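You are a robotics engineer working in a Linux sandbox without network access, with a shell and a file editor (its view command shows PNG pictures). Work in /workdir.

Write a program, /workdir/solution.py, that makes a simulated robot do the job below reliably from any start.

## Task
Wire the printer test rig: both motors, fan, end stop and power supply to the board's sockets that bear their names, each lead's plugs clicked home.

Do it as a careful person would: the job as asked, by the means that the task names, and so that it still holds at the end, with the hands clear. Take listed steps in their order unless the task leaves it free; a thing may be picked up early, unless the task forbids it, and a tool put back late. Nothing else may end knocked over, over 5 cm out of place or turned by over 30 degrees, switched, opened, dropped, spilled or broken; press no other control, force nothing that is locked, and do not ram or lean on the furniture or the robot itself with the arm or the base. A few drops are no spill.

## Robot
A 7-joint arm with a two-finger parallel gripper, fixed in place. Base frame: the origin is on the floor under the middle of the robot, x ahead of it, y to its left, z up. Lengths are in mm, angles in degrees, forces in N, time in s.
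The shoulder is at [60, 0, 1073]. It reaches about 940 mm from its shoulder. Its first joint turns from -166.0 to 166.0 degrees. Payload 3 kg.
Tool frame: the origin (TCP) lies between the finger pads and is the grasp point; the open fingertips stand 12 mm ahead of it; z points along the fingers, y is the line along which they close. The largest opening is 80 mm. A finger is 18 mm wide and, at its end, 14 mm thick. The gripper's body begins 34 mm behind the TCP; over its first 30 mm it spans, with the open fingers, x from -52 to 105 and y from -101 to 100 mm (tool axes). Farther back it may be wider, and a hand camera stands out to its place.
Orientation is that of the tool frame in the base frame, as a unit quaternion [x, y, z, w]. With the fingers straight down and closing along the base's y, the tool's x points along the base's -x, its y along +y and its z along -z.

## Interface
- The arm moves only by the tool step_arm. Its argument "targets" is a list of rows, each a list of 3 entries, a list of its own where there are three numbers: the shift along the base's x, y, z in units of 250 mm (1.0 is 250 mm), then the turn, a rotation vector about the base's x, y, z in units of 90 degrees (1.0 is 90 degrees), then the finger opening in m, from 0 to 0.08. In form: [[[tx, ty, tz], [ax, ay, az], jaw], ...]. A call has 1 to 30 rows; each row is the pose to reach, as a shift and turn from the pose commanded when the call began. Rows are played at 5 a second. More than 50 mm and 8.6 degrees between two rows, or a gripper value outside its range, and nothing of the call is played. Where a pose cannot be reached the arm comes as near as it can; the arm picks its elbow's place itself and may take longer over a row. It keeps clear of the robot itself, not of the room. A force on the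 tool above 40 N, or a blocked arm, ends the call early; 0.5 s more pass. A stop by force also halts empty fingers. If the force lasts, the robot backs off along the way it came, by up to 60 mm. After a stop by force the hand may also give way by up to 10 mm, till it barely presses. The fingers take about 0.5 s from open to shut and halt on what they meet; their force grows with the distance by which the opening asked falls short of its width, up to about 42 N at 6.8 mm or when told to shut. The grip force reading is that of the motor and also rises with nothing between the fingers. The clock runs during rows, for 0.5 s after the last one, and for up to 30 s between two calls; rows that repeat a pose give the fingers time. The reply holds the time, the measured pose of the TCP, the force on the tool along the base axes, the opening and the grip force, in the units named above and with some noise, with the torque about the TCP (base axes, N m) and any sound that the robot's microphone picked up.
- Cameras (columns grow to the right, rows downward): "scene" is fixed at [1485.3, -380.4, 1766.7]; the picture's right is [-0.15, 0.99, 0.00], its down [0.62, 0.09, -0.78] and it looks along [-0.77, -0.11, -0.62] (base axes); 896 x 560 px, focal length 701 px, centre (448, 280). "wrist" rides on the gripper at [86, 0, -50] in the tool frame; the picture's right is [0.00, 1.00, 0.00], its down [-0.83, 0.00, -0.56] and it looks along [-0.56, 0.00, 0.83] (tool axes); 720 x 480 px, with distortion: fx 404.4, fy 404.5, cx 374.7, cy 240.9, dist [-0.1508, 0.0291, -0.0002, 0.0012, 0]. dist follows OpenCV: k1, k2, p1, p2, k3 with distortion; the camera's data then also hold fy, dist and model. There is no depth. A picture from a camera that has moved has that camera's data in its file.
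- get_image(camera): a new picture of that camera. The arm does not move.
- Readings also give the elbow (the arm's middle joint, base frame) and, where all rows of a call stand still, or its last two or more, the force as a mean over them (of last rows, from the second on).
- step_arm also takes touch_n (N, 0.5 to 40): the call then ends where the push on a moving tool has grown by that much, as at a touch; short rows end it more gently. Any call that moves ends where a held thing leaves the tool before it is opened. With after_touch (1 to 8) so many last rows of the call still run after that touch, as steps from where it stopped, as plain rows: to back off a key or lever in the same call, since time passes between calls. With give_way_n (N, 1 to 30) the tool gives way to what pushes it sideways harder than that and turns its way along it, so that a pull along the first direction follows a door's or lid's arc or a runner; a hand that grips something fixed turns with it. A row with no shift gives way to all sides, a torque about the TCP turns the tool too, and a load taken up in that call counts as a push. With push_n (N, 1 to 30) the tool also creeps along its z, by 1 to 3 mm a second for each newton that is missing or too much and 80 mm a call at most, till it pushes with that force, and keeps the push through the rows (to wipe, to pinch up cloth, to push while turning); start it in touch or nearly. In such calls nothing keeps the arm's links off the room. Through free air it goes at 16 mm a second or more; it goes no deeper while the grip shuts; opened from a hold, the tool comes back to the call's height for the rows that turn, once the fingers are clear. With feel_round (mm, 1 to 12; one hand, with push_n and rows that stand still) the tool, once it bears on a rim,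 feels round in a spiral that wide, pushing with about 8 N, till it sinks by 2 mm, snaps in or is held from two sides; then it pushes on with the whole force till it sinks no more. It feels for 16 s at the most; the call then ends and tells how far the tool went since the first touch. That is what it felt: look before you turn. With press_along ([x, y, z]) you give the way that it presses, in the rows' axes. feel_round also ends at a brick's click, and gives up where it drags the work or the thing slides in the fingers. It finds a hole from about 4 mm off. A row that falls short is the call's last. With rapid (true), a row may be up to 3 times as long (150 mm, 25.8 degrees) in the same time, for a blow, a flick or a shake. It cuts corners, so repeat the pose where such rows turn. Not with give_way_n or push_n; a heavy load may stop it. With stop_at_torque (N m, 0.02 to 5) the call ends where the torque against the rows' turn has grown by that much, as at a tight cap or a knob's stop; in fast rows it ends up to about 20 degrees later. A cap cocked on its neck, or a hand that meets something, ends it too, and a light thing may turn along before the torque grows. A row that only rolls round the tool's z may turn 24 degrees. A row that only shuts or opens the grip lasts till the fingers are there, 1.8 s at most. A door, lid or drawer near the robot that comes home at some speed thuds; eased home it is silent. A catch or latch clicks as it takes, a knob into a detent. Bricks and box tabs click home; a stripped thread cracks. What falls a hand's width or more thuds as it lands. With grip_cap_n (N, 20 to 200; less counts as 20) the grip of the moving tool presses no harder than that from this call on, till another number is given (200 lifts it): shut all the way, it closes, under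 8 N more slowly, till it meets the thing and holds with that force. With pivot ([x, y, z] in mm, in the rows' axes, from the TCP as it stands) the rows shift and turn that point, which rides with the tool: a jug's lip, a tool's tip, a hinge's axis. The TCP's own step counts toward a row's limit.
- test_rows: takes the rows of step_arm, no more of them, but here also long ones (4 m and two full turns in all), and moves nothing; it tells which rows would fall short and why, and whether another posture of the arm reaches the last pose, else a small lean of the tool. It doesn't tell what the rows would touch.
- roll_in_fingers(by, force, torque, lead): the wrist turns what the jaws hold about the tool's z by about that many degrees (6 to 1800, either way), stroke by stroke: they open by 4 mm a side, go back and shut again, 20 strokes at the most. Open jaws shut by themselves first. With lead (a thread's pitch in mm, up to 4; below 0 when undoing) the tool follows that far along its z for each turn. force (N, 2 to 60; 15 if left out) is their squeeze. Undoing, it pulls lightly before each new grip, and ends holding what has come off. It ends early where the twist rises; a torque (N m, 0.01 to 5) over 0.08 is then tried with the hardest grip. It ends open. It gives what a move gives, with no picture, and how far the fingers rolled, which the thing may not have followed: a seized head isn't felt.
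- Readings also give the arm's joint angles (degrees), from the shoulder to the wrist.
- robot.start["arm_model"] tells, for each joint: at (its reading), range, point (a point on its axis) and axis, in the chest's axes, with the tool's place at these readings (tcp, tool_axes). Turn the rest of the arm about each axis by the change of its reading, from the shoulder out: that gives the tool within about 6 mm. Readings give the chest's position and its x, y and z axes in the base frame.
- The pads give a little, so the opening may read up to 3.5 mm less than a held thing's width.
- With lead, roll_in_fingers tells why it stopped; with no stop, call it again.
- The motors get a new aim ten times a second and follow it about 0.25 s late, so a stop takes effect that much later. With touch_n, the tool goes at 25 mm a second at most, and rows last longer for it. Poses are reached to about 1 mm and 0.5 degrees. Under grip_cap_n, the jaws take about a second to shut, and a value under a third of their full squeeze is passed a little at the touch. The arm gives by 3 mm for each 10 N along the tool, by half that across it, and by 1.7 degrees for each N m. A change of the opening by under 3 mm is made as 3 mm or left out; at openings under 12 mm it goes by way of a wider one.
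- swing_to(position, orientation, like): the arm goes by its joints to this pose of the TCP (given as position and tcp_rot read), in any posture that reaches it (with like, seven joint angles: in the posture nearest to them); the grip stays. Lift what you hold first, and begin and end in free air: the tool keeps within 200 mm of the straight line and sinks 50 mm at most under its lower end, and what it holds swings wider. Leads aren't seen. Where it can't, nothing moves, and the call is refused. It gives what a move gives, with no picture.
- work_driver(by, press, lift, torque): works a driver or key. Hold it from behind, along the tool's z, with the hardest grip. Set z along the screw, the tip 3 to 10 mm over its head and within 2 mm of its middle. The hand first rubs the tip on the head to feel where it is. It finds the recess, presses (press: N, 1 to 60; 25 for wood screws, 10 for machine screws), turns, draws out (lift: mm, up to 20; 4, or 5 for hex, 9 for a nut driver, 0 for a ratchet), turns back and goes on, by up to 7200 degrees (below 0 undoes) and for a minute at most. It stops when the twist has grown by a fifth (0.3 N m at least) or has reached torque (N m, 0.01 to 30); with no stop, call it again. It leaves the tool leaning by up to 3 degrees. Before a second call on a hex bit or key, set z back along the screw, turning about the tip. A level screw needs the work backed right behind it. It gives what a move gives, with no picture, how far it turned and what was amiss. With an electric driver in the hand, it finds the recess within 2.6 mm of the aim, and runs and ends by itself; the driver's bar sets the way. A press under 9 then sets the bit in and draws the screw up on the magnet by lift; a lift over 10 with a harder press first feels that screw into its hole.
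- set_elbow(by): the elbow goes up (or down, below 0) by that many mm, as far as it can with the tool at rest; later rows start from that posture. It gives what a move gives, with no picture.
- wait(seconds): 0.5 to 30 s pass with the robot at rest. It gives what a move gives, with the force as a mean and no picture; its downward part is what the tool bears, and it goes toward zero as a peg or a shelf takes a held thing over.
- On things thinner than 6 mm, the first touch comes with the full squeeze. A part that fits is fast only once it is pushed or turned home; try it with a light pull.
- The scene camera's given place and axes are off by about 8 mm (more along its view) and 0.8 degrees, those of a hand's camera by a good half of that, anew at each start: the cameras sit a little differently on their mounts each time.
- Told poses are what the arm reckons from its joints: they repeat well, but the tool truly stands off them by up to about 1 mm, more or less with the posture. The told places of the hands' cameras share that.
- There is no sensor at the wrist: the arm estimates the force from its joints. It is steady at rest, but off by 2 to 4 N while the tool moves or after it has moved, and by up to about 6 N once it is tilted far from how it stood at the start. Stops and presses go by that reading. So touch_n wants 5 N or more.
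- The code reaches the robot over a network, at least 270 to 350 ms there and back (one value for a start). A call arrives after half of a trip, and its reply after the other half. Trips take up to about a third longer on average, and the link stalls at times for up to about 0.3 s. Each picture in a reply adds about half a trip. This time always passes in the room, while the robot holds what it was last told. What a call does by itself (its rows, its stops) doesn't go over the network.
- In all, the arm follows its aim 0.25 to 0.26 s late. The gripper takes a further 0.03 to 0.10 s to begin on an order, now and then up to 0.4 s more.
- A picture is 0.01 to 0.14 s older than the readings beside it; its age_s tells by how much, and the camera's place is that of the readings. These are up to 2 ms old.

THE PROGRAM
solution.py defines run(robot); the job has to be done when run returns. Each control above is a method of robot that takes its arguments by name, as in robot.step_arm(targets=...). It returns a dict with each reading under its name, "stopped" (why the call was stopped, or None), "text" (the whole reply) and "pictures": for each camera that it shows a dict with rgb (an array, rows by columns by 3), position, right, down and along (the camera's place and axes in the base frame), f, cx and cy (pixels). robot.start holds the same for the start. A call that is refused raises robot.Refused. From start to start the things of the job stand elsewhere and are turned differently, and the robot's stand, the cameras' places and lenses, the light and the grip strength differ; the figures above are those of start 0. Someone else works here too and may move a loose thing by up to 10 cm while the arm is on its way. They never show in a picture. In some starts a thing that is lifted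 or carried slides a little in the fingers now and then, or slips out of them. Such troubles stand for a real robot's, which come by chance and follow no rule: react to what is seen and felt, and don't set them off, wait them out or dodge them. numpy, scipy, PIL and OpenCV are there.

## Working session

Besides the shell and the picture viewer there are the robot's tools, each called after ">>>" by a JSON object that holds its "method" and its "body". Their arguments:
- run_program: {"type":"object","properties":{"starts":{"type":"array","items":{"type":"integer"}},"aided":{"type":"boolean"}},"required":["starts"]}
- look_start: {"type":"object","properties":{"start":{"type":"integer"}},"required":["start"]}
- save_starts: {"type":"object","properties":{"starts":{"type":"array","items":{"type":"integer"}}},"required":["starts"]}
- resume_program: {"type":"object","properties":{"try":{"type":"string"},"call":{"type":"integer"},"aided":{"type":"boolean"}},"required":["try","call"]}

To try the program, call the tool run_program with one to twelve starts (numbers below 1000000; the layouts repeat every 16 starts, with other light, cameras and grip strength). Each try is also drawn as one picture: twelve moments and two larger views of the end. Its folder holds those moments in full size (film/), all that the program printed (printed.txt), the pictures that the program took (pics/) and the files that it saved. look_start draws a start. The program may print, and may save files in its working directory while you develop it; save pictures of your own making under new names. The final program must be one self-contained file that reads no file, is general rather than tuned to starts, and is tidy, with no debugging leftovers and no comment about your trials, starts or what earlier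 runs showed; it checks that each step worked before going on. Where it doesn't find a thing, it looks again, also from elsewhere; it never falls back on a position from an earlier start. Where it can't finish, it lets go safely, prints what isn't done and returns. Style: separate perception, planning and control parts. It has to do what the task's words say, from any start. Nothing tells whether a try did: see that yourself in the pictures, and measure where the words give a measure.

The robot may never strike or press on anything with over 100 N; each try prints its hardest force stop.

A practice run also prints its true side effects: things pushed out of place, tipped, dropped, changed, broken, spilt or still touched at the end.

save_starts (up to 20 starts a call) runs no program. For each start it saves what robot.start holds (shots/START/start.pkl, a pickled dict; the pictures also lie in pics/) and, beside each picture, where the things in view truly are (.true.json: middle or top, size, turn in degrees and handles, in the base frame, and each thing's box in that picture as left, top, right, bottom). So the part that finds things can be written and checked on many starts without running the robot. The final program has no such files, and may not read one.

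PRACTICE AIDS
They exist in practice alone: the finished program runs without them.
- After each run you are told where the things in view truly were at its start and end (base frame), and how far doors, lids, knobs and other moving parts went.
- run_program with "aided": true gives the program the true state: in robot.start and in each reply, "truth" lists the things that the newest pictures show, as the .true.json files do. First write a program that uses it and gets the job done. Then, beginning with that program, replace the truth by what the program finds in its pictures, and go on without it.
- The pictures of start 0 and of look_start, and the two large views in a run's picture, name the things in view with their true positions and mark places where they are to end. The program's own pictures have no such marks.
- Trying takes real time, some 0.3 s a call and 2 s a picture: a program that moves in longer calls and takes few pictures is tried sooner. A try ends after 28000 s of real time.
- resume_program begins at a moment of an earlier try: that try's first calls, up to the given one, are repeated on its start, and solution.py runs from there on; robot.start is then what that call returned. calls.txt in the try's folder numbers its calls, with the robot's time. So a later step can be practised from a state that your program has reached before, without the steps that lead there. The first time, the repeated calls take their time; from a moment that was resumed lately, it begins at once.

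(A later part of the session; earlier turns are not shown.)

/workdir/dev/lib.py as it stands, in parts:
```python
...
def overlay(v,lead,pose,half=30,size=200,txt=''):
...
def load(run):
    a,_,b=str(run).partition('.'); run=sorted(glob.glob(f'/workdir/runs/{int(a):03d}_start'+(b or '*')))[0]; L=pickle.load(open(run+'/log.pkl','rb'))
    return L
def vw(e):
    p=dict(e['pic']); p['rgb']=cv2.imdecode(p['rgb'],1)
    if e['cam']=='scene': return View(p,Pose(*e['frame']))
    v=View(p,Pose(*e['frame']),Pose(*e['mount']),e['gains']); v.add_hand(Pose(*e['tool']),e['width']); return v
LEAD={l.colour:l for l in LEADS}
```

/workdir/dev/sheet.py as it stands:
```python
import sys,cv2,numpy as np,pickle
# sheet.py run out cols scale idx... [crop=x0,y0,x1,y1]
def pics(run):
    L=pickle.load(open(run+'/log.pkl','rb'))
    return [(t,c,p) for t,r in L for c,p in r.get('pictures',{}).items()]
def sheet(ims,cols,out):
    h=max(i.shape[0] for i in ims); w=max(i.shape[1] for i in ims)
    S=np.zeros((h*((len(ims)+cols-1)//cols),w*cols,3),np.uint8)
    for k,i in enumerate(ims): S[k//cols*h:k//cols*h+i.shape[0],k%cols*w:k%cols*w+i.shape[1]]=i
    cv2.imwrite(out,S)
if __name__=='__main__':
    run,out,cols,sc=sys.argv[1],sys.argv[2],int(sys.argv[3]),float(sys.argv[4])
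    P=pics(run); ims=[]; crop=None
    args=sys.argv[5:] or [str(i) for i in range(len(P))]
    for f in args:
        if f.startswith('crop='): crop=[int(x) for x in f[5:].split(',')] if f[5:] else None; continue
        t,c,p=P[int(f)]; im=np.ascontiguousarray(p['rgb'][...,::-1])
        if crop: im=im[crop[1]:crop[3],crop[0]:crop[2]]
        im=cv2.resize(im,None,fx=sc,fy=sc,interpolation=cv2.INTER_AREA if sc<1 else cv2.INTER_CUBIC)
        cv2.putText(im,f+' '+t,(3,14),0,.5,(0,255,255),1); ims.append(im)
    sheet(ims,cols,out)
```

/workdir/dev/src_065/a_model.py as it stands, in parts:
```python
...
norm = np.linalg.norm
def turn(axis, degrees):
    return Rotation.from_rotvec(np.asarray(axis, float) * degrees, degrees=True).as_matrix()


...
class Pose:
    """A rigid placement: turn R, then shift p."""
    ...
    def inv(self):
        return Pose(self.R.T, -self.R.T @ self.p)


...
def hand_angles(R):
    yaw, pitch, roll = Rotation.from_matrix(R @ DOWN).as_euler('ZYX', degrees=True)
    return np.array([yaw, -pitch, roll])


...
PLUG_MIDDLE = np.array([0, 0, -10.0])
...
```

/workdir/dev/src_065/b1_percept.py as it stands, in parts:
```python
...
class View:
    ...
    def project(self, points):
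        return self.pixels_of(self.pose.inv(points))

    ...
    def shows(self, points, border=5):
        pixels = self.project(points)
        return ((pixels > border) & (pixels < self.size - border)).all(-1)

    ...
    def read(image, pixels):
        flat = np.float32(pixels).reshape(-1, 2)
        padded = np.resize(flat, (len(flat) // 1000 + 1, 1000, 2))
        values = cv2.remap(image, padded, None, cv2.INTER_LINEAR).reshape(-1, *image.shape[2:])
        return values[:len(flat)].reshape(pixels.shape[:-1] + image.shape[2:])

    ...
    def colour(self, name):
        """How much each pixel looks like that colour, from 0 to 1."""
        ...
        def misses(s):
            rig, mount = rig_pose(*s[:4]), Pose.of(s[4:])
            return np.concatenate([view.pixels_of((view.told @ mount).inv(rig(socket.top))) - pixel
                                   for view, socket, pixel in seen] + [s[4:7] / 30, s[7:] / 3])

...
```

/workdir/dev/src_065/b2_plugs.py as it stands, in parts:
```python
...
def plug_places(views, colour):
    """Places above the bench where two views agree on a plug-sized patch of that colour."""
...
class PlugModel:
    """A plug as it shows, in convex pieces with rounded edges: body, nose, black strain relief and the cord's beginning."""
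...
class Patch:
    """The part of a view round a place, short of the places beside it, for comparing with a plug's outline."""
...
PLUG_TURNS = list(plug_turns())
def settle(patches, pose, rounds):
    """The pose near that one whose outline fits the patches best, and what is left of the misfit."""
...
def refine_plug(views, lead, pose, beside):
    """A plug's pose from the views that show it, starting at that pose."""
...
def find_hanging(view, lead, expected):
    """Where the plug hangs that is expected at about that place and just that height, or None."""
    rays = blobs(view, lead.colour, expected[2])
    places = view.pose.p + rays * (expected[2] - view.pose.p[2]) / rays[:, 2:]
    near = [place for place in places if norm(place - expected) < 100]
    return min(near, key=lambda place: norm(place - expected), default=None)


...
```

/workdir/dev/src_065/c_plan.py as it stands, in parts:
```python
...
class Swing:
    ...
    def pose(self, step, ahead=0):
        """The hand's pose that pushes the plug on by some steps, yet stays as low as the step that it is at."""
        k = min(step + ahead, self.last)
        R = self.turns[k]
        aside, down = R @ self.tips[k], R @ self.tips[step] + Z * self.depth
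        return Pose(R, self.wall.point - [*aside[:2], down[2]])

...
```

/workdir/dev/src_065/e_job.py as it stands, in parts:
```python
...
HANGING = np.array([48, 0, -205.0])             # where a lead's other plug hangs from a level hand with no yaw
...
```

View /workdir/v/a.png

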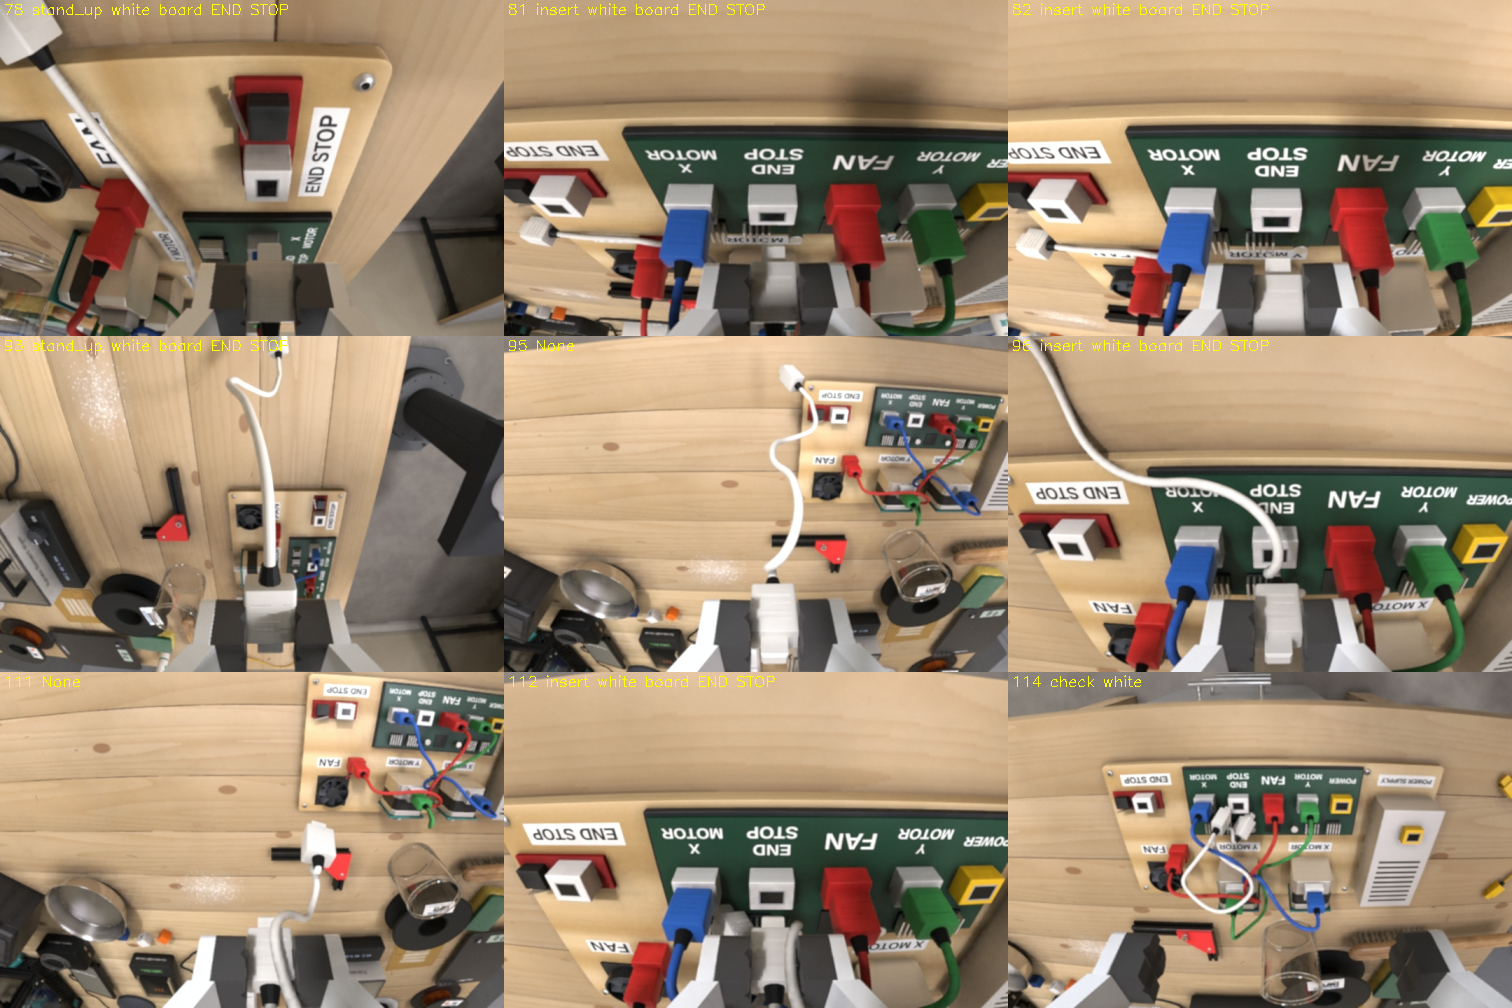

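```bash
cd /workdir; grep -E "^(37[5-9]|38[0-9]|39[01]) " runs/065_start348/calls.log | cut -c1-130 | sed 's/insert white board END STOP//'; cd dev; python3 - <<'E'
from lib import *
L=load('065.348'); rows=[]
for g,k in (((88,89,90),90),((103,104,105),105)):
    vs=[vw(L[i]) for i in g]
    for c,P,s in L[k]['plugs']:
        rows.append(np.hstack([overlay(v,LEAD[c],Pose(*P),40,250,f'{s:.2f}') for v in vs+[vw(L[k+1])]]))
cv2.imwrite('/workdir/v/a.png',np.vstack(rows))
E
```

```text
375  758.9 2  [ -8.4 -32.   62. ] [ 0.4 17.6 -0.4] F [ 0.3 -0.5 -0.3] 15.2 29.0 [-74. -11.  86. 148.  2
377  764.8 9  [ -7.3 -32.3  47.9] [ 0.3 23.9 -0.4] F [-2.8  1.2 13.3] 15.2 28.8 [-91.  -8. 104. 151.  2
378  767.0 7  [ -7.1 -32.1  46.1] [ 0.3 23.5 -0.4] F [-6.9  0.6 13.1] 15.2 29.2 [-93.  -8. 106. 151.  2
379  769.4 8  [ -9.5 -31.9  47. ] [ 0.5 23.7 -0.4] F [-3.3  0.1 13.2] 15.2 28.7 [-90.  -7. 102. 152.  2
380  771.8 8  [ -6.5 -32.1  46. ] [ 0.5 23.5 -0.6] F [-2.9 -1.3  8.4] 15.2 29.2 [-94.  -8. 106. 151.  2
381  773.5 4  [ -5.9 -32.2  45.6] [ 0.5 23.5 -0.4] F [-6.2 -0.8 14.8] 15.2 29.2 [-95.  -8. 108. 151.  2
382  774.9 3  [ -6.  -32.2  45.5] [ 0.5 23.7 -0.4] F [-3.6 -1.1 14.8] 15.2 29.2 [-96.  -8. 108. 151.  2
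383  776.5 4  [ -4.1 -32.1  45.1] [ 0.6 20.  -0.4] F [-3.   0.2 12.8] 15.2 29.1 [-94.  -8. 105. 149.  2
384  778.3 5  [ -6.6 -32.3  43.6] [ 0.5 28.1 -0.5] F [ 0.1  0.9 14.4] 15.2 29.0 [-107.   -7.  121.  153
385  780.3 6  [ -1.8 -32.1  44.8] [ 0.6 15.7 -0.7] F [-2.2 -0.9 13. ] 15.2 28.9 [-95. -10. 106. 146.  2
386  782.6 7  [ -7.1 -32.3  42.2] [ 0.6 32.4 -0.6] F [ 7.6 -0.1  9.6] 15.2 29.0 [-129.   -6.  143.  155
387  784.4 5  [ -4.5 -32.3  41.4] [ 0.7 24.3 -0.5] F [-1.   0.4 21.8] 15.2 29.0 [-101.   -8.  115.  151
388  786.0 4  [ -2.9 -32.2  41.6] [ 0.5 18.8 -0.4] F [-3.1 -1.2 14.9] 15.2 29.0 [-97. -10. 108. 148.  2
389  788.0 6  [ -5.8 -32.3  40. ] [ 0.7 29.4 -0.6] F [ 6.6  1.3 17.3] 15.2 28.7 [-118.   -7.  134.  152
390  790.3 7  [ -2.3 -32.   39.1] [ 0.3 11.9 -0.3] F [-7.   0.5 13.7] 15.6 29.2 [-96. -14. 107. 143.  2
391  792.2 5  [ -2.8 -32.   59. ] [ 0.3 11.5 -0.3] F [0.1 0.9 0.1] 15.6 28.9 [-85. -12.  94. 143.  23. 
```

View /workdir/v/a.png

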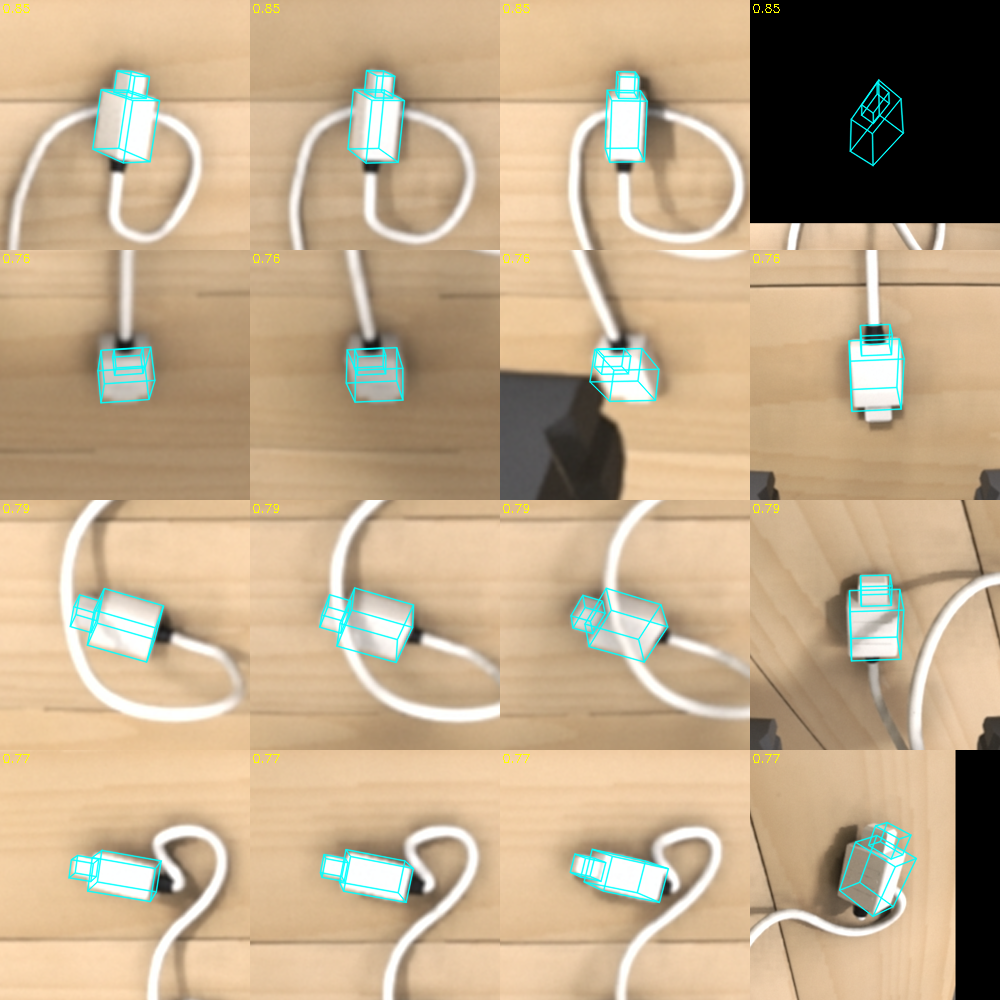

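```bash
cd /workdir/dev; cat > t62.py <<'E'
from lib import *
L=load('065.348'); vs=[vw(L[i]) for i in (88,89,90)]; c,P,s=L[90]['plugs'][1]; P=Pose(*P); lead=LEAD[c]; m=P(PLUG_MIDDLE)
model=PlugModel(lead)
for views in (vs,vs+[vw(L[91])]):
    patches=[Patch(v,m,model,1.3,[]) for v in views if v.shows(m)]
    for R in (P.R,P.R@turn(X,180),turn(Z,180)@P.R):
        p,mis=settle(patches,Pose(R,m-R@PLUG_MIDDLE),8); r=refine_plug(views,lead,p,[])
        print(len(views),round(mis,1),p(PLUG_MIDDLE),p.R[:,2],r.pose.R[:,2],round(r.score,2))
    poses=[Pose(R,m-R@(PLUG_MIDDLE+Z)) for R in PLUG_TURNS]; costs=[sum(norm(pa.misses(p))**2 for pa in patches) for p in poses]
    print([(round(costs[k]),poses[k].R[:,2].round(1).tolist()) for k in np.argsort(costs)[:12]])
print(plug_places(vs,'white'))
E
python3 t62.py; cat > t63.py <<'E'
from lib import *
import re
for d in sorted(glob.glob('/workdir/runs/05[2-6]_*')+glob.glob('/workdir/runs/065_*')):
    try: L=pickle.load(open(d+'/log.pkl','rb'))
    except Exception: continue
    txt=open(d+'/printed.txt').read(); out=[]
    for m in re.finditer(r'#(\d+) hanging (None|\[.*\])',txt):
        i=int(m[1]); e=L[i]; steps=re.findall(r'\[\d+\|\d+\] \w+ (\w+)',txt[:m.start()]); col=steps[-1]
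        v=vw(e); F=Pose(*e['frame']); T=Pose(*e['tool']); exp=T.p+turn(Z,hand_angles(T.R)[0])@HANGING
        tr=[F.inv(t['centre']) for t in e['truth'] if t['name'].startswith(col) and t['name'].endswith('plug') and norm(F.inv(t['centre'])-T.p)>30]
        seen=find_hanging(v,LEAD[col],exp)
        if seen is None: out.append(f"{col[0]}None/{T.p[2]-tr[0][2] if tr else -1:.0f}"); continue
        scale=v.scale(seen); disc=cv2.getStructuringElement(cv2.MORPH_ELLIPSE,(int(3.3*scale)*2+1,)*2)
        mask=cv2.morphologyEx(np.uint8(v.colour(col)*v.free>0.5),cv2.MORPH_CLOSE,np.ones((3,3),np.uint8))
        n,lab=cv2.connectedComponents(cv2.morphologyEx(mask,cv2.MORPH_OPEN,disc)); q=v.project(seen).astype(int); l=lab[min(q[1],479),min(q[0],719)]
        out.append(f"{col[0]}{(lab==l).sum()/scale**2 if l else -1:.0f}/{T.p[2]-tr[0][2] if tr else -1:.0f}")
    print(d[-12:],*out)
E
python3 t63.py
```

```text
3 153.3 [ 113.61 -379.05    8.51] [-0.95  0.01  0.32] [-0.95  0.    0.31] 0.75
3 197.3 [ 112.66 -379.05    8.94] [ 0.95  0.   -0.32] [ 0.95  0.01 -0.32] 0.73
3 96.3 [ 111.7  -379.19    6.17] [1.   0.03 0.02] [1.   0.03 0.01] 0.79
[(178, [1.0, 0.0, 0.0]), (189, [-0.9, 0.0, 0.5]), (192, [1.0, 0.0, 0.0]), (196, [1.0, 0.0, 0.0]), (201, [-0.9, 0.0, 0.5]), (204, [-0.8, 0.4, 0.5]), (208, [0.9, 0.0, -0.4]), (208, [-0.8, -0.4, 0.5]), (210, [0.6, 0.0, -0.8]), (216, [-0.9, 0.0, 0.5]), (216, [-0.8, 0.4, 0.5]), (221, [-0.9, 0.0, 0.5])]
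4 225.5 [ 113.16 -378.91    8.8 ] [-0.94 -0.01  0.33] [-0.94 -0.01  0.34] 0.75
4 226.1 [ 111.89 -379.01    8.86] [ 0.98  0.04 -0.22] [1.   0.04 0.01] 0.81
4 121.0 [ 112.59 -379.11    5.72] [1.   0.04 0.02] [1.   0.04 0.02] 0.81
[(202, [1.0, 0.0, 0.0]), (228, [1.0, 0.0, 0.0]), (228, [1.0, 0.0, 0.0]), (248, [-0.9, 0.0, 0.5]), (263, [0.9, 0.0, 0.5]), (272, [0.9, 0.0, -0.4]), (280, [-0.9, 0.0, 0.5]), (284, [0.9, 0.0, 0.5]), (289, [0.9, 0.0, 0.5]), (294, [-0.9, 0.0, 0.5]), (297, [-0.8, 0.4, 0.5]), (301, [-0.9, 0.0, 0.5])]
[array([ 119.33, -378.23,    4.48]), array([  -5.21, -348.4 ,   12.67]), array([ 226.62, -299.14,   28.19])]
052_start128 g218/239 g304/203 b203/241 b280/206 r-1/189 rNone/20 rNone/0 rNone/40 r569/150 r746/126 r469/125 y262/225 w150/240 w61/199 y307/202 b511/155 b515/158 b525/158 b522/156 b305/162
052_start129 g196/238 g319/201 b189/238 b306/198 r43/189 r-1/189 yNone/216 w233/198 y206/202
052_start130 g211/241 g300/203 b153/239 b289/204 r332/199 y251/232 w159/242 w309/191 y293/202
052_start131 g203/241 g308/200 b181/241 b282/201 bNone/148 b535/127 r285/190 y244/229 w215/202 y292/205
052_start132 g217/237 g283/205 b145/232 b274/193 r313/194 y231/240 w193/202 y285/202
052_start133 g218/238 g295/206 b183/236 b239/203 r301/194 y240/242 w203/200 y301/207
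052_start134 g220/235 g275/210 b147/240 b238/202 r307/200 y218/230 w154/205 y289/202
052_start135 g222/238 g294/208 b182/236 b267/206 b454/148 r309/200 y249/236 w144/244 w297/196 y306/204Traceback (most recent call last):
  File "/workdir/dev/t63.py", line 8, in <module>
    i=int(m[1]); e=L[i]; steps=re.findall(r'\[\d+\|\d+\] \w+ (\w+)',txt[:m.start()]); col=steps[-1]
                                                                                          ~~~~~^^^^
IndexError: list index out of range
```

```bash
cd /workdir; wc -l src/*; cat src/e_job*
```

```text
   201 src/a_model.py
   218 src/b1_percept.py
   303 src/b2_plugs.py
   123 src/b3_held.py
   427 src/c_plan.py
    89 src/d_ctrl.py
   659 src/e_job.py
  2020 total


# ======================================================================================================
# The job
# ======================================================================================================

class Setback(Exception):
    """A step didn't work; the job may go on with another try."""


class OutOfReach(Setback):
    """A plug can't be had where it lies."""


SEARCH = [(40, 300, 0), (40, -330, 0), (40, 0, 20), (40, -480, 0), (40, 450, 0), (140, 260, 0), (140, -300, 0)]
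ABOVE_CORDS = 210                               # the fingertips pass over the wired leads from this height on
HANGING = np.array([48, 0, -205.0])             # where a lead's other plug hangs from a level hand with no yaw
# From where that plug would be level with the ground: the hand's way that tips it over on to its broad side.
TOPPLE = np.array([(0, 0, 50), (0, 0, 22), (-10, 0, 10), (-22, 0, -2), (-36, 0, -20), (-48, 0, -45)], float)
LANE = 260                                      # how far at least from the rig's middle a lead is put down
TURNS, TRIES = 4, 20                            # how often a lead is taken on, and how many tries it has each time
FIRM = 95                                       # mm2: with less of it between the pads, a plug is picked again
GRIP, EASY_GRIP = 32, 20                        # N: holds a plug against its socket's catch; lets a stiff one swivel
# Where the nose feels for a socket's mouth, off the aim: the camera is least sure along its line of sight.
PROBES = [(0, 0), (2, 0), (-2, 0), (4, 0), (-4, 0), (1, 1.6), (1, -1.6), (-1.5, 1.6), (-1.5, -1.6), (6, 0), (-6, 0)]
# The push (N) and the plug's tilt, try by try: the catch only takes a plug that is straight to a few degrees.
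PUSHES = [(16, 0), (16, 4), (16, -4), (17, 8), (17, -8), (20, 0), (20, 5), (20, -5), (20, 12), (20, -12)]


class Job:
    def __init__(self, robot):
        self.arm = Arm(robot)
        self.shoulder = np.add(robot.start['chest position'], robot.start['arm_model']['point'][1])
        self.plan = Planner(self.shoulder)
        self.tool_from_camera = camera_pose(robot.start['pictures']['wrist']).inv @ self.arm.pose
        self.mount, self.gains = Pose(), np.ones(3)
        self.lead = LEADS[0]                    # the lead that is being wired
        self.held = None                        # the pose of its plug in the tool frame
        self.places = {}                        # where a lead's loose plug was last seen or put
        self.lanes = {}                         # how far to the left a lead has its place on the bench
        self.search = list(SEARCH)              # where else to look, the last place that had a lead first
        self.layings = Counter()                # how often a lead's second plug has been set down to wait
        self.tangles = Counter()                # how often a lead has been caught on the hand
        self.searches = 0                       # how many searches have come to nothing
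        self.missed = []                        # the grasps that have led to nothing
        self.blocked = []                       # the swings where something was in the way
        self.loosened = set()                   # the sockets whose plugs may have been pulled off their catches
        self.pops = 0                           # the plugs that were heard coming out and are accounted for

    @property
    def tether(self):
        return self.plan.tether(self.lead)

    def points(self, opening=0.0):
        """The hand and the plug in it."""
        hand = hand_points(max(self.arm.width, opening))
        return hand if self.held is None else np.concatenate([hand, self.held(plug_points(self.lead))])

    # ---- moving

    def go(self, *waypoints, mm=45.0, **options):
        poses, last = [], self.arm.aim
        for pose in waypoints:
            if norm(pose.p - last.p) + norm(pose.R - last.R) > 0.01:
                poses += self.plan.between(last, pose, mm)
            last = pose
        return self.arm.follow(poses, **options)

    def move(self, *waypoints, **options):
        if not self.go(*waypoints, **options):
            raise Setback(self.arm.hitch)

    def travel(self, goal, least=0.0, via=(), **options):
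        """Goes there over whatever stands between, or by the waypoints given; no lower than least on the way."""
        start, plan = self.arm.aim, self.plan
        points = self.points(options.get('jaw', 0))
        if not via and norm(goal.p - start.p) + norm(turn_vector(goal.R @ start.R.T)) < 50:
            self.move(*plan.way(start, goal, points, least), **options)
        else:
            way = [*via, goal] if via else plan.way(plan.level(start), plan.level(goal), points, least)
            self.move(*plan.levelled([start, *way]), goal, **options)

    def carry(self, goal):
        """Takes the held plug there; a cord that is fast is drawn out first, lest its slack catch on the turning hand."""
        start, tether, via = self.arm.aim, self.tether, []
        far = norm((goal.p - start.p)[:2]) > 50 or abs(winding(goal, tether) - winding(start, tether)) > 30
        if tether is not None and far:
            yaw = hand_angles(goal.R)[0]
            self.move(self.plan.eased(start + Z * max(0, 125 - start.p[2])), mm=30)
            via = [Pose(hand_turn(yaw), tether + turn(Z, yaw) @ [-50, 0, 145]), goal + Z * max(0, 125 - goal.p[2])]
        self.travel(goal, via=via, mm=30)

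    def carry_hanging(self, goal, spot, doubts=False):
        """Lifts the whole lead by the held plug, lays its other plug down at the spot and goes on to the goal.

        With doubts, it goes on only if that plug is seen to hang free.
        """
        start, hanging = self.arm.aim, turn(Z, hand_angles(goal.R)[0]) @ HANGING
        low = Pose(goal.R, spot - hanging)
        height = ABOVE_CORDS - 30 if self.plan.plugged and start.p[1] * low.p[1] < 0 else 100
        up, over = (Pose(pose.R, [*pose.p[:2], height - HANGING[2]]) for pose in (start, low))
        self.travel(self.plan.level(over), via=[up], mm=35, rest=5)
        seen = find_hanging(self.view(), self.lead, over.p + hanging)
        if seen is not None:
            # A bow fore or aft comes out of the cord as it goes slack; one to the side stays.
            sideways = goal.R[:, 1]
            low = low + sideways * np.clip(sideways @ (over.p + hanging - seen), -50, 50)
        elif doubts:
            self.tangles[self.lead] += 1
            raise Setback('its other plug does not hang free')
        toppling = [low + shift for shift in TOPPLE]
        way = goal.p - toppling[-1].p
        arc = [toppling[-1] + way * [np.sin(a), np.sin(a), 1 - np.cos(a)] for a in np.linspace(0, np.pi / 2, 11)[1:-1]]
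        self.travel(goal, via=toppling + arc, mm=25)
        self.places[self.lead] = spot

    def shed(self):
        """Wipes off on to the bench a lead that may have caught on the back of the hand."""
        arm, plan = self.arm, self.plan
        spot = np.array([10, np.copysign(320, arm.aim.p[1]), 40])
        tipped = plan.tipped(spot)
        self.travel(plan.level(Pose(tipped.R, spot + Z * 40)), ABOVE_CORDS + 60, jaw=30)
        self.go(tipped, tipped + Y * -70, mm=20, touch_n=15)
        self.go(plan.eased(arm.aim + Z * 120), mm=30)

    def unwind(self):
        """The shoulder winds up over many moves; this sets it straight again, high above the rig."""
        arm, plan = self.arm, self.plan
        high = plan.level(Pose(DOWN, [-40, np.clip(arm.aim.p[1], -200, 200), 330]))
        joints, bearing = arm.reply['joint angles'], plan.posture(arm.aim).azimuth + heading(arm.frame.R[:, 0])
        if abs(joints[0] - bearing) > 65 or abs(joints[2]) > 75:
            self.travel(high, ABOVE_CORDS)
            arm.change_posture(plan.plain_joints(high) + np.eye(7)[0] * heading(arm.frame.R[:, 0]))

    # ---- looking

    def view(self):
        arm = self.arm
        view = View(arm.picture(), arm.frame, self.mount, self.gains)
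        view.add_hand(arm.frame.inv @ view.told @ self.tool_from_camera, arm.width)
        return view

    def look(self, target, distance=260, yaw=0):
        """Three views of a place, side by side."""
        self.unwind()
        middle = self.plan.view(target, distance, yaw)
        side = middle.R[:, 1] * 75 * (np.sign(middle.R[:, 1] @ (self.arm.aim.p - middle.p)) or 1)
        poses = [self.plan.eased(pose) for pose in (middle + side, middle, middle + -side)]
        self.travel(poses[0], ABOVE_CORDS, jaw=80)
        views = [self.view()]
        for pose in poses[1:]:
            self.go(pose)
            views.append(self.view())
        return views

    def work_in(self, frame):
        self.arm.work_in(frame)
        self.plan.shoulder = frame.inv(self.shoulder)

    def find_rig(self):
        arm = self.arm
        lookouts = [Pose(hand_turn(yaw), turn(Z, yaw) @ [reach, 0, BENCH_HEIGHT + 370])
                    for reach in (520, 420) for yaw in (0, -35, 35, -70, 70)]
        for least, lookout in [(2.7, None)] + list(itertools.product((2.7, 1.8), lookouts)):
            if lookout:
                self.go(lookout)
            spotted = spot_rig(arm.picture() if lookout else arm.robot.start['pictures']['wrist'], least)
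            if not spotted:
                continue
            self.work_in(rig_pose(*spotted[0]))
            pictures = []
            for yaw, lean, y in ((-55, 0, -20), (0, -22, 0), (55, 0, 20), (0, 15, 50), (0, 15, -50)):
                self.go(self.plan.view((35, y, 30), 270, yaw, lean), jaw=80, rest=1)
                pictures.append(arm.picture())
            survey = survey_rig(pictures, *spotted)
            if survey:
                frame, self.mount, self.gains = survey
                self.work_in(frame)
                return
            self.work_in(Pose())
        raise Setback('the rig was not found')

    def find_loose(self):
        """The views that show loose plugs of the lead, and those plugs."""
        tether = self.tether
        known = [self.places[self.lead]] if self.lead in self.places else []
        around = self.search if tether is None else [tether * [1, 1, 0] + [30, y, 0] for y in (0, 130, -130)]
        for place in known + around:
            if tether is not None and norm((place - tether)[:2]) > CORD_LENGTH:
                continue
            views = self.look(place, yaw=(0, 50, -50)[self.searches % 3])
            plugs = find_plugs(views, self.lead, self.plan.plugged)
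            if plugs:
                self.search.sort(key=lambda other: other is not place)
                self.places[self.lead] = plugs[0](PLUG_MIDDLE)
                self.lanes.setdefault(self.lead, np.mean([plug.p[1] for plug in plugs]))
                self.searches = 0
                return views, plugs
        self.searches += 1
        raise OutOfReach('no loose plug was found')

    def measure(self, doubt, *others):
        """Looks how the plug sits between the pads: as expected, as one of the others or, failing that, anyhow."""
        arm = self.arm
        if not arm.grips:
            raise Setback('the plug is not in the hand')
        view = self.view()
        seen = find_held(view, self.lead, self.held, arm.width, doubt)
        rivals = [find_held(view, self.lead, other, arm.width, doubt) for other in others]
        if stand_angle(self.held) < 45 and max(sighting.score for sighting in [seen] + rivals) < 0.48:
            guesses = [slipped(self.held, 0, 0, 0, angle - stand_angle(self.held)) for angle in (10, 50, 90)]
            rivals += [find_held(view, self.lead, guess, arm.width, (4, 16)) for guess in guesses]
        self.held = max([seen] + [rival for rival in rivals if rival.score > seen.score + 0.12], key=lambda s: s.score).pose
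        return view

    # ---- taking and leaving a plug

    def pick(self, socket):
        """Picks a loose plug of the lead for that socket."""
        plan, lead = self.plan, self.lead
        views, plugs = self.find_loose()
        options = []
        for plug in plugs:
            mates = [other for other in plugs if other is not plug]
            grasp = plan.grasp(plug, mates, leads_near(views, plug), socket, self.missed)
            free, under = free_strand(views, lead, plug) if self.tether is None else (0, None)
            risk = HOPELESS if plan.under_cord(plug(PLUG_MIDDLE)) and self.layings[lead] < 4 else 0
            # Held by the plug that lay nearer to the rig, a lead hangs without a sideways bow.
            if grasp and (self.tether is None or grasp.cost + risk < HOPELESS):
                options.append((grasp.cost + risk + abs(plug.p[1]) / 8 - free / 4, grasp, plug, under))
        if not options:
            raise OutOfReach('no plug can be gripped where it lies')
        _, grasp, plug, under = min(options, key=lambda option: option[0])
        self.travel(grasp.pose + grasp.approach * -APPROACH, self.arm.aim.p[2], jaw=50)
        seen = refine_plug(views + [self.view()], lead, plug, [other(PLUG_MIDDLE) for other in plugs])
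        if seen.score < 0.5:
            raise Setback('the plug has moved')
        grasp = plan.grasp_with(seen.pose, grasp.pose.R, grasp.width, grasp.opening) or grasp
        self.move(grasp.pose + grasp.approach * -20, mm=15, jaw=grasp.opening)
        self.missed.append(grasp.pose)
        self.take(grasp.pose, grasp.width, grasp.held)
        self.move(self.arm.aim + Z * 30, mm=15)
        self.measure((2, 4))
        if pad_patch(self.held)[1] < min(FIRM, pad_patch(grasp.held)[1] - 30):
            self.go(grasp.pose, mm=5, touch_n=8)
            self.release(8)
            raise Setback('the plug has slid in the fingers')
        if pad_patch(grasp.held)[1] < SHALLOW:
            raise Setback('the plug is held by an edge only')
        if self.tangles[lead] and self.tether is None:
            # With the plug's tail down, a loop of its own cord slides off.
            self.move(plan.eased(self.arm.aim + Z * 120), plan.tipped([*self.arm.aim.p[:2], 290]), mm=20, rest=5)
        elif under is not None:
            # Lifted right there, the cord is steep and the other lead slides off it.
            self.move(*(plan.level(Pose(self.arm.aim.R, under + Z * z)) for z in (100, 290)), mm=15)

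    def draw_clear(self):
        """Draws a plug of the loose lead into the open, pressed under the fingertips; tells whether there was a way."""
        arm, plan = self.arm, self.plan
        views = self.look(self.places.get(self.lead, self.search[0]))
        drags = [drag for plug in find_plugs(views, self.lead, plan.plugged)
                 for drag in plan.drags(plug, leads_near(views, plug), self.missed)]
        if not drags:
            return False
        _, start, end = min(drags, key=lambda drag: drag[0])
        self.missed.append(start)
        self.travel(start + Z * 15, ABOVE_CORDS, jaw=0)
< truncated lines 277-347 >
...elf.go(arm.aim + arm.aim.R[:, 2] * -25, mm=12)
            self.go(self.plan.eased(arm.aim + Z * rise), mm=30, jaw=then)

    def grip_seated(self, socket, *angles):
        """Takes hold of the plug in that socket, at one of those stand angles if there is room for it."""
        plan = self.plan
        plan.plugged.discard(socket)
        holds = [(home, upright(angle)) for angle in (*angles, plan.plug_angle(socket))
                 for home in plan.insertions(upright(angle), socket)]
        openings = [opening for opening in (32, 26) if holds and plan.clearance(holds[0][0](hand_points(opening))) > 0]
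        plan.plugged.add(socket)
        if not holds:
            raise Setback('the plug can not be reached in its socket')
        home, held = holds[0]
        self.travel(home + home.R[:, 2] * -35, ABOVE_CORDS, jaw=max(openings, default=20))
        for aside in (1.2, -1.2, 3, -3, None):
            if self.reach(home) or aside is None:
                break
            home = holds[0][0] + Y * aside
            self.move(home + home.R[:, 2] * -30, mm=10)
        self.take(home, 16, held)

    def vacate(self, socket):
        self.plan.plugged.discard(socket)
        self.loosened.discard(socket)

    def unplug(self, socket, angle):
        self.grip_seated(socket, angle)
        pops = self.arm.sounds['pop']
        self.vacate(socket)
        self.move(self.arm.aim + Z * 25, mm=5)
        self.pops += min(1, self.arm.sounds['pop'] - pops)
        self.measure((1.5, 6))

    def put_down(self):
        """Lays the held plug down on a free, level place."""
        arm, plan, lead, cord = self.arm, self.plan, self.lead, self.tether
        if cord is None:
            spot = np.array([-15, self.free_lane(), 0])
            cord = min((spot + [x, 40 * np.sign(spot[1]), 0] for x in (155, 125, 95)),
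                       key=lambda place: max(0.0, plan.strain(plan.level(Pose(DOWN, place - HANGING + Z * 100)))))
        else:
            spot = np.array(PARKING[lead.board if lead.board in plan.plugged else lead.device][0], float)
        pose = plan.lay_down(self.points(24), self.held, spot, cord)
        if self.tether is None and norm((spot - arm.aim.p)[:2]) > 90:
            self.carry_hanging(pose + Z * 30, cord)
        self.carry(pose + Z * 30)
        self.go(pose, mm=5, touch_n=8)
        self.places[lead] = spot
        if self.tether is None:
            self.release(16, rise=25)
            self.shake_off()
        else:
            self.release(16)

    def shake_off(self):
        """Rocks the open hand, so that a cord slides off the ledge behind a pad; then it rises."""
        start = self.arm.aim
        yaw, low = hand_angles(start.R)[0], [*start.p[:2], max(start.p[2], 80)]
        poses = [self.plan.eased(Pose(hand_turn(yaw, 0, roll), low)) for roll in (0, 25, -25, 0)]
        poses = [pose for pose in poses if self.plan.clearance(pose(hand_points(80))) > 5]
        self.go(*poses, self.plan.level(start + Z * 70), jaw=80)

    def let_go(self):
        """Frees the hand after a setback."""
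        arm = self.arm
        if self.held is not None and (arm.grips or arm.pinches):
            if arm.pinches:
                self.held = self.held + self.held.R[:, 2] * 18
            try:
                self.go(self.plan.eased(arm.aim + Z * 15), mm=8)
                self.put_down()
                return
            except Setback as setback:
                print(f'{self.lead.name}: while putting it down, {setback}')
        if (arm.grips or arm.pinches) and arm.aim.p[2] > 110:
            self.go(self.plan.level(Pose(arm.aim.R, [*arm.aim.p[:2], 20])), mm=10, touch_n=8)
        self.release(8, 45)

    # ---- standing a plug up and plugging it in

    def stand_up(self, socket, margin):
        """Turns the plug between the pads till it points nearly along the fingers."""
        arm, plan = self.arm, self.plan
        # A motor's lead is taken on to the rig, lest its cord sweep over the leads that lie beside that.
        on_rig = 'MOTOR' in socket and self.tether is None
        near = np.array(SOCKETS[self.lead.device].top) if on_rig else arm.aim.p
        flatter = slipped(self.held, 0, 0, 0, np.clip(90 - stand_angle(self.held), -12, 0))
        swings = (plan.swing(self.lead, held, socket, near, margin, self.blocked) for held in (self.held, flatter))
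        swing = next(filter(None, swings), None)
        if not swing:
            raise Setback('the plug can not be stood up as it is held')
        start = swing.pose(0) + Y * 3
        if self.tether is None and (norm((start.p - arm.aim.p)[:2]) > 220 or arm.aim.p[2] > ABOVE_CORDS):
            self.carry_hanging(start + Z * 20, np.array(ON_SUPPLY if on_rig else (80, np.sign(start.p[1]) * 250, 0)))
        self.carry(start + Z * 20)
        if not self.go(start, mm=5, touch_n=8) and norm(arm.pose.p - start.p) > 2:
            self.blocked.append(swing)
            self.move(start + Z * 25, mm=10)
            self.measure((2.5, 10))
            return
        self.blocked.clear()
        step, give, grip = 0, 3.0, GRIP
        for _ in range(swing.last // 2 + 5):
            grip = EASY_GRIP if give > 8.5 else grip
            self.move(swing.pose(step, 3) + Y * -give, mm=4, rest=1, grip_cap_n=grip)
            step, give = max(step, swing.step_at(arm.pose)), max(0.0, arm.pose.p[1] - arm.aim.p[1])
            if step == swing.last or give > 15:
                break
        clear = Pose(arm.aim.R, arm.pose.p) + Y * 5
        self.move(clear, clear + Z * 20, mm=10, grip_cap_n=GRIP)
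        before, self.held = self.held, swing.plugs[step]
        self.measure((1.5, 6), before)

    def home(self, socket):
        """The hand's pose with the held plug home in the socket."""
        homes = self.plan.insertions(self.held, socket, self.tether)
        if not homes:
            raise Setback('the plug can not go in as it is held')
        return homes[0]

    def insert(self, socket, sweep=0):
        """Takes the held plug to the socket and pushes it in; tells whether it clicked home."""
        arm = self.arm
        self.carry(self.home(socket) + Z * 20)
        mouth = find_mouth(self.measure((1, 4)), socket, Pose(), 3)
        if not self.plan.insertions(self.held, socket):
            return False
        home = self.home(socket)
        sideways = home.R[:, 1]
        if mouth is not None:
            home = home + sideways * (sideways @ (mouth - SOCKETS[socket].top))
        if sweep:
            self.sweep(home, X * sweep)
        home = self.feel_mouth(home)
        if home and self.push(home):
            self.plan.plugged.add(socket)
            self.missed.clear()
            self.release()
            return True
        self.move(Pose(arm.aim.R, arm.pose.p) + Z * 20, mm=5)
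        self.measure((2.5, 10))
        return False

    def sweep(self, home, way):
        """Draws the nose that way close over the socket, which pushes off a cord that lies there."""
        poses = [home + way * along + Z * up for along, up in ((-22, 30), (-22, 9.5), (22, 9.5), (0, 9.5))]
        if min(self.plan.clearance(pose(self.points())) for pose in poses) > 0.5 and max(map(self.plan.strain, poses)) < 1:
            self.move(*poses, mm=6)

    def feel_mouth(self, home):
        """Sets the nose down lightly here and there; gives the home pose over the place where it sinks in."""
        arm = self.arm
        shifts = np.array(PROBES) @ [np.cross(home.R[:, 1], Z), home.R[:, 1]]
        heights = []
        for shift in shifts:
            self.set_down(home + shift)
            heights.append(arm.pose.p[2])
            if heights[-1] < home.p[2] + 3.6:
                return None
            sunk = np.array(heights) < min(max(heights) - 0.6, min(heights) + 0.6)
            if len(heights) > 2 and sunk.any():
                return home + shifts[:len(sunk)][sunk].mean(0)
        return None

    def set_down(self, home):
        """Brings the nose down on the socket, too lightly for the plug to slip."""
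        clear = home + Z * 9.5
        self.move(Pose(home.R, [*self.arm.aim.p[:2], clear.p[2]]), clear, home + Z * 3, mm=3.3, rest=2)

    def push(self, home):
        """Pushes the held plug against the catch and rocks it about its tip; tells whether it clicked home."""
        arm = self.arm
        snaps = arm.sounds['snap']
        self.set_down(home)
        tip = (arm.aim @ self.held)(Z * NOSE_LENGTH)
        sink, room = 0.0, min(1.5, self.plan.clearance(home(HAND_BODY)))
        for force, tilt in PUSHES[:1] + PUSHES:
            R = turn(home.R[:, 1], tilt)
            rocked = Pose(R, tip - R @ tip)
            if tilt and self.plan.clearance((rocked @ home)(HAND_BODY)) < room:
                continue
            sink += np.clip((force - arm.force[2]) / 3.8, -1, 3)
            self.go(rocked @ (home + Z * 3) + Z * -sink, mm=1.5, rest=2)
            if arm.sounds['snap'] > snaps:
                self.go(arm.aim + Z * -np.clip((12 - arm.force[2]) / 3.8, 0, 2), mm=1.5, rest=1)
                return True
            if arm.hitch or (arm.pose @ self.held)(Z * NOSE_LENGTH)[2] < tip[2] - 3.5:
                break
        return False

    # ---- the whole job

    def open_ends(self, lead):
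        return [name for name in (lead.board, lead.device) if name not in self.plan.plugged - self.loosened]

    def connect(self, anew):
        """Brings one more plug of the lead home; anew, it first takes up the whole lead, even out of its socket."""
        lead, plan = self.lead, self.plan
        taken = {lead.board, lead.device} & plan.plugged
        loosened = taken & self.loosened
        if loosened or (taken and not anew):
            socket, parking = min(loosened or self.open_ends(lead)), None
        else:
            layings = plan.layings(lead)
            socket, parking = layings[self.layings[lead] % len(layings)]
        if loosened or (taken and anew):
            self.unplug(min(loosened or taken), plan.plug_angle(socket))
        else:
            if anew and not self.draw_clear():
                self.lay_out(self.pinch_cord())
            self.pick(socket)
        if not plan.takes(socket, held_across(self.held)):
            raise Setback('the plug can not go in as it is held')
        for sweep in (0, 1, -1):
            for margin in (2.2, 3.0, 4.0):
                if not plan.stands(self.held, socket):
                    self.stand_up(socket, margin)
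            if parking is not None:
                self.carry_hanging(self.home(socket) + Z * 20, parking, doubts=self.tangles[lead] < 2)
                self.layings[lead] += 1
                parking = None
            if self.insert(socket, sweep):
                return
        raise Setback('the plug did not click home')

    def wire(self, lead):
        """Goes on till both plugs are home; where one fails and fails, the lead is laid anew."""
        self.lead, failures = lead, 0
        for _ in range(TRIES):
            if not self.open_ends(lead):
                return
            anew = failures >= 3
            try:
                self.connect(anew)
                failures, doubt = 0, False
            except Setback as setback:
                print(f'{lead.name}: {setback}')
                failures = 0 if anew else failures + (3 if isinstance(setback, OutOfReach) else 1)
                doubt = anew and self.tether is not None
                self.let_go()
            if doubt or self.arm.sounds['pop'] > self.pops:
                self.check()

    def set_aside(self, lead):
        """Takes a lead that is still loose over to the left of the rig."""
        self.lead, self.lanes[lead] = lead, LANE
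        for _ in range(3):
            if self.tether is not None or self.places.get(lead, -Y)[1] > 0:
                return
            try:
                self.pick(lead.board)
                self.put_down()
            except Setback as setback:
                print(f'{lead.name}: {setback}')
                self.let_go()

    def feels_plug(self, socket):
        """Whether the fingers find a plug in that socket; None where they can't get to it."""
        try:
            self.grip_seated(socket)
            found = True
        except Setback:
            found = False if self.arm.width < 9 else None
        self.release()
        return found

    def check(self):
        """Looks which plugs are still in their sockets, and feels for those that are in doubt."""
        plan, popped = self.plan, self.arm.sounds['pop'] > self.pops
        if popped:
            self.shed()
        self.pops = self.arm.sounds['pop']
        views, pulled = self.look((35, 0, 30), 290), []
        ends = [(lead, socket) for lead in LEADS for socket in (lead.board, lead.device) if socket in plan.plugged]
        for lead, socket in ends:
            state = socket_state(views, lead, socket)
            if state == 'filled' or (state == 'hidden' and not popped):
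                continue
            felt = self.feels_plug(socket)
            if felt is False or (felt is None and state == 'empty'):
                print(f'{lead.name}: it has come out of {socket}')
                self.vacate(socket)
                pulled.append(lead)
        if popped and ends:
            # A pull on a cord acts on both its plugs; one that stays in its socket may still be off its catch.
            pulled = pulled or [max(ends, key=lambda end: askew(views, *end))[0]]
            self.loosened |= {socket for lead, socket in ends if lead in pulled} & plan.plugged

    def wire_all(self):
        """Wires the first lead that is not in, again and again, till a check of the whole rig finds nothing amiss."""
        self.find_rig()
        turns, checked = Counter(), False
        while turns[None] < 2 * TURNS:
            lead = next((lead for lead in LEADS if self.open_ends(lead) and turns[lead] < TURNS), None)
            if checked and not lead:
                break
            turns[lead] += 1
            try:
                if lead and lead.device == 'END STOP':
                    # The power lead lies where this one needs room.
                    self.set_aside(LEADS[-1])
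                if lead:
                    self.wire(lead)
                else:
                    self.check()
                checked = not lead
            except Exception as trouble:        # whatever it is, the hand lets go and the next turn begins
                print(f'A turn was cut short: {trouble}')
                self.let_go()
        self.go(self.plan.level(Pose(self.arm.aim.R, [*self.arm.aim.p[:2], ABOVE_CORDS + 60])))


def run(robot):
    job = Job(robot)
    try:
        job.wire_all()
    except Setback as trouble:
        print(f'Stopped: {trouble}')
        job.let_go()
    undone = [f'{lead.name} at {socket}' for lead in LEADS for socket in job.open_ends(lead)]
    print('Not done: ' + ', '.join(undone) if undone else 'All ten plugs have clicked home.')
```

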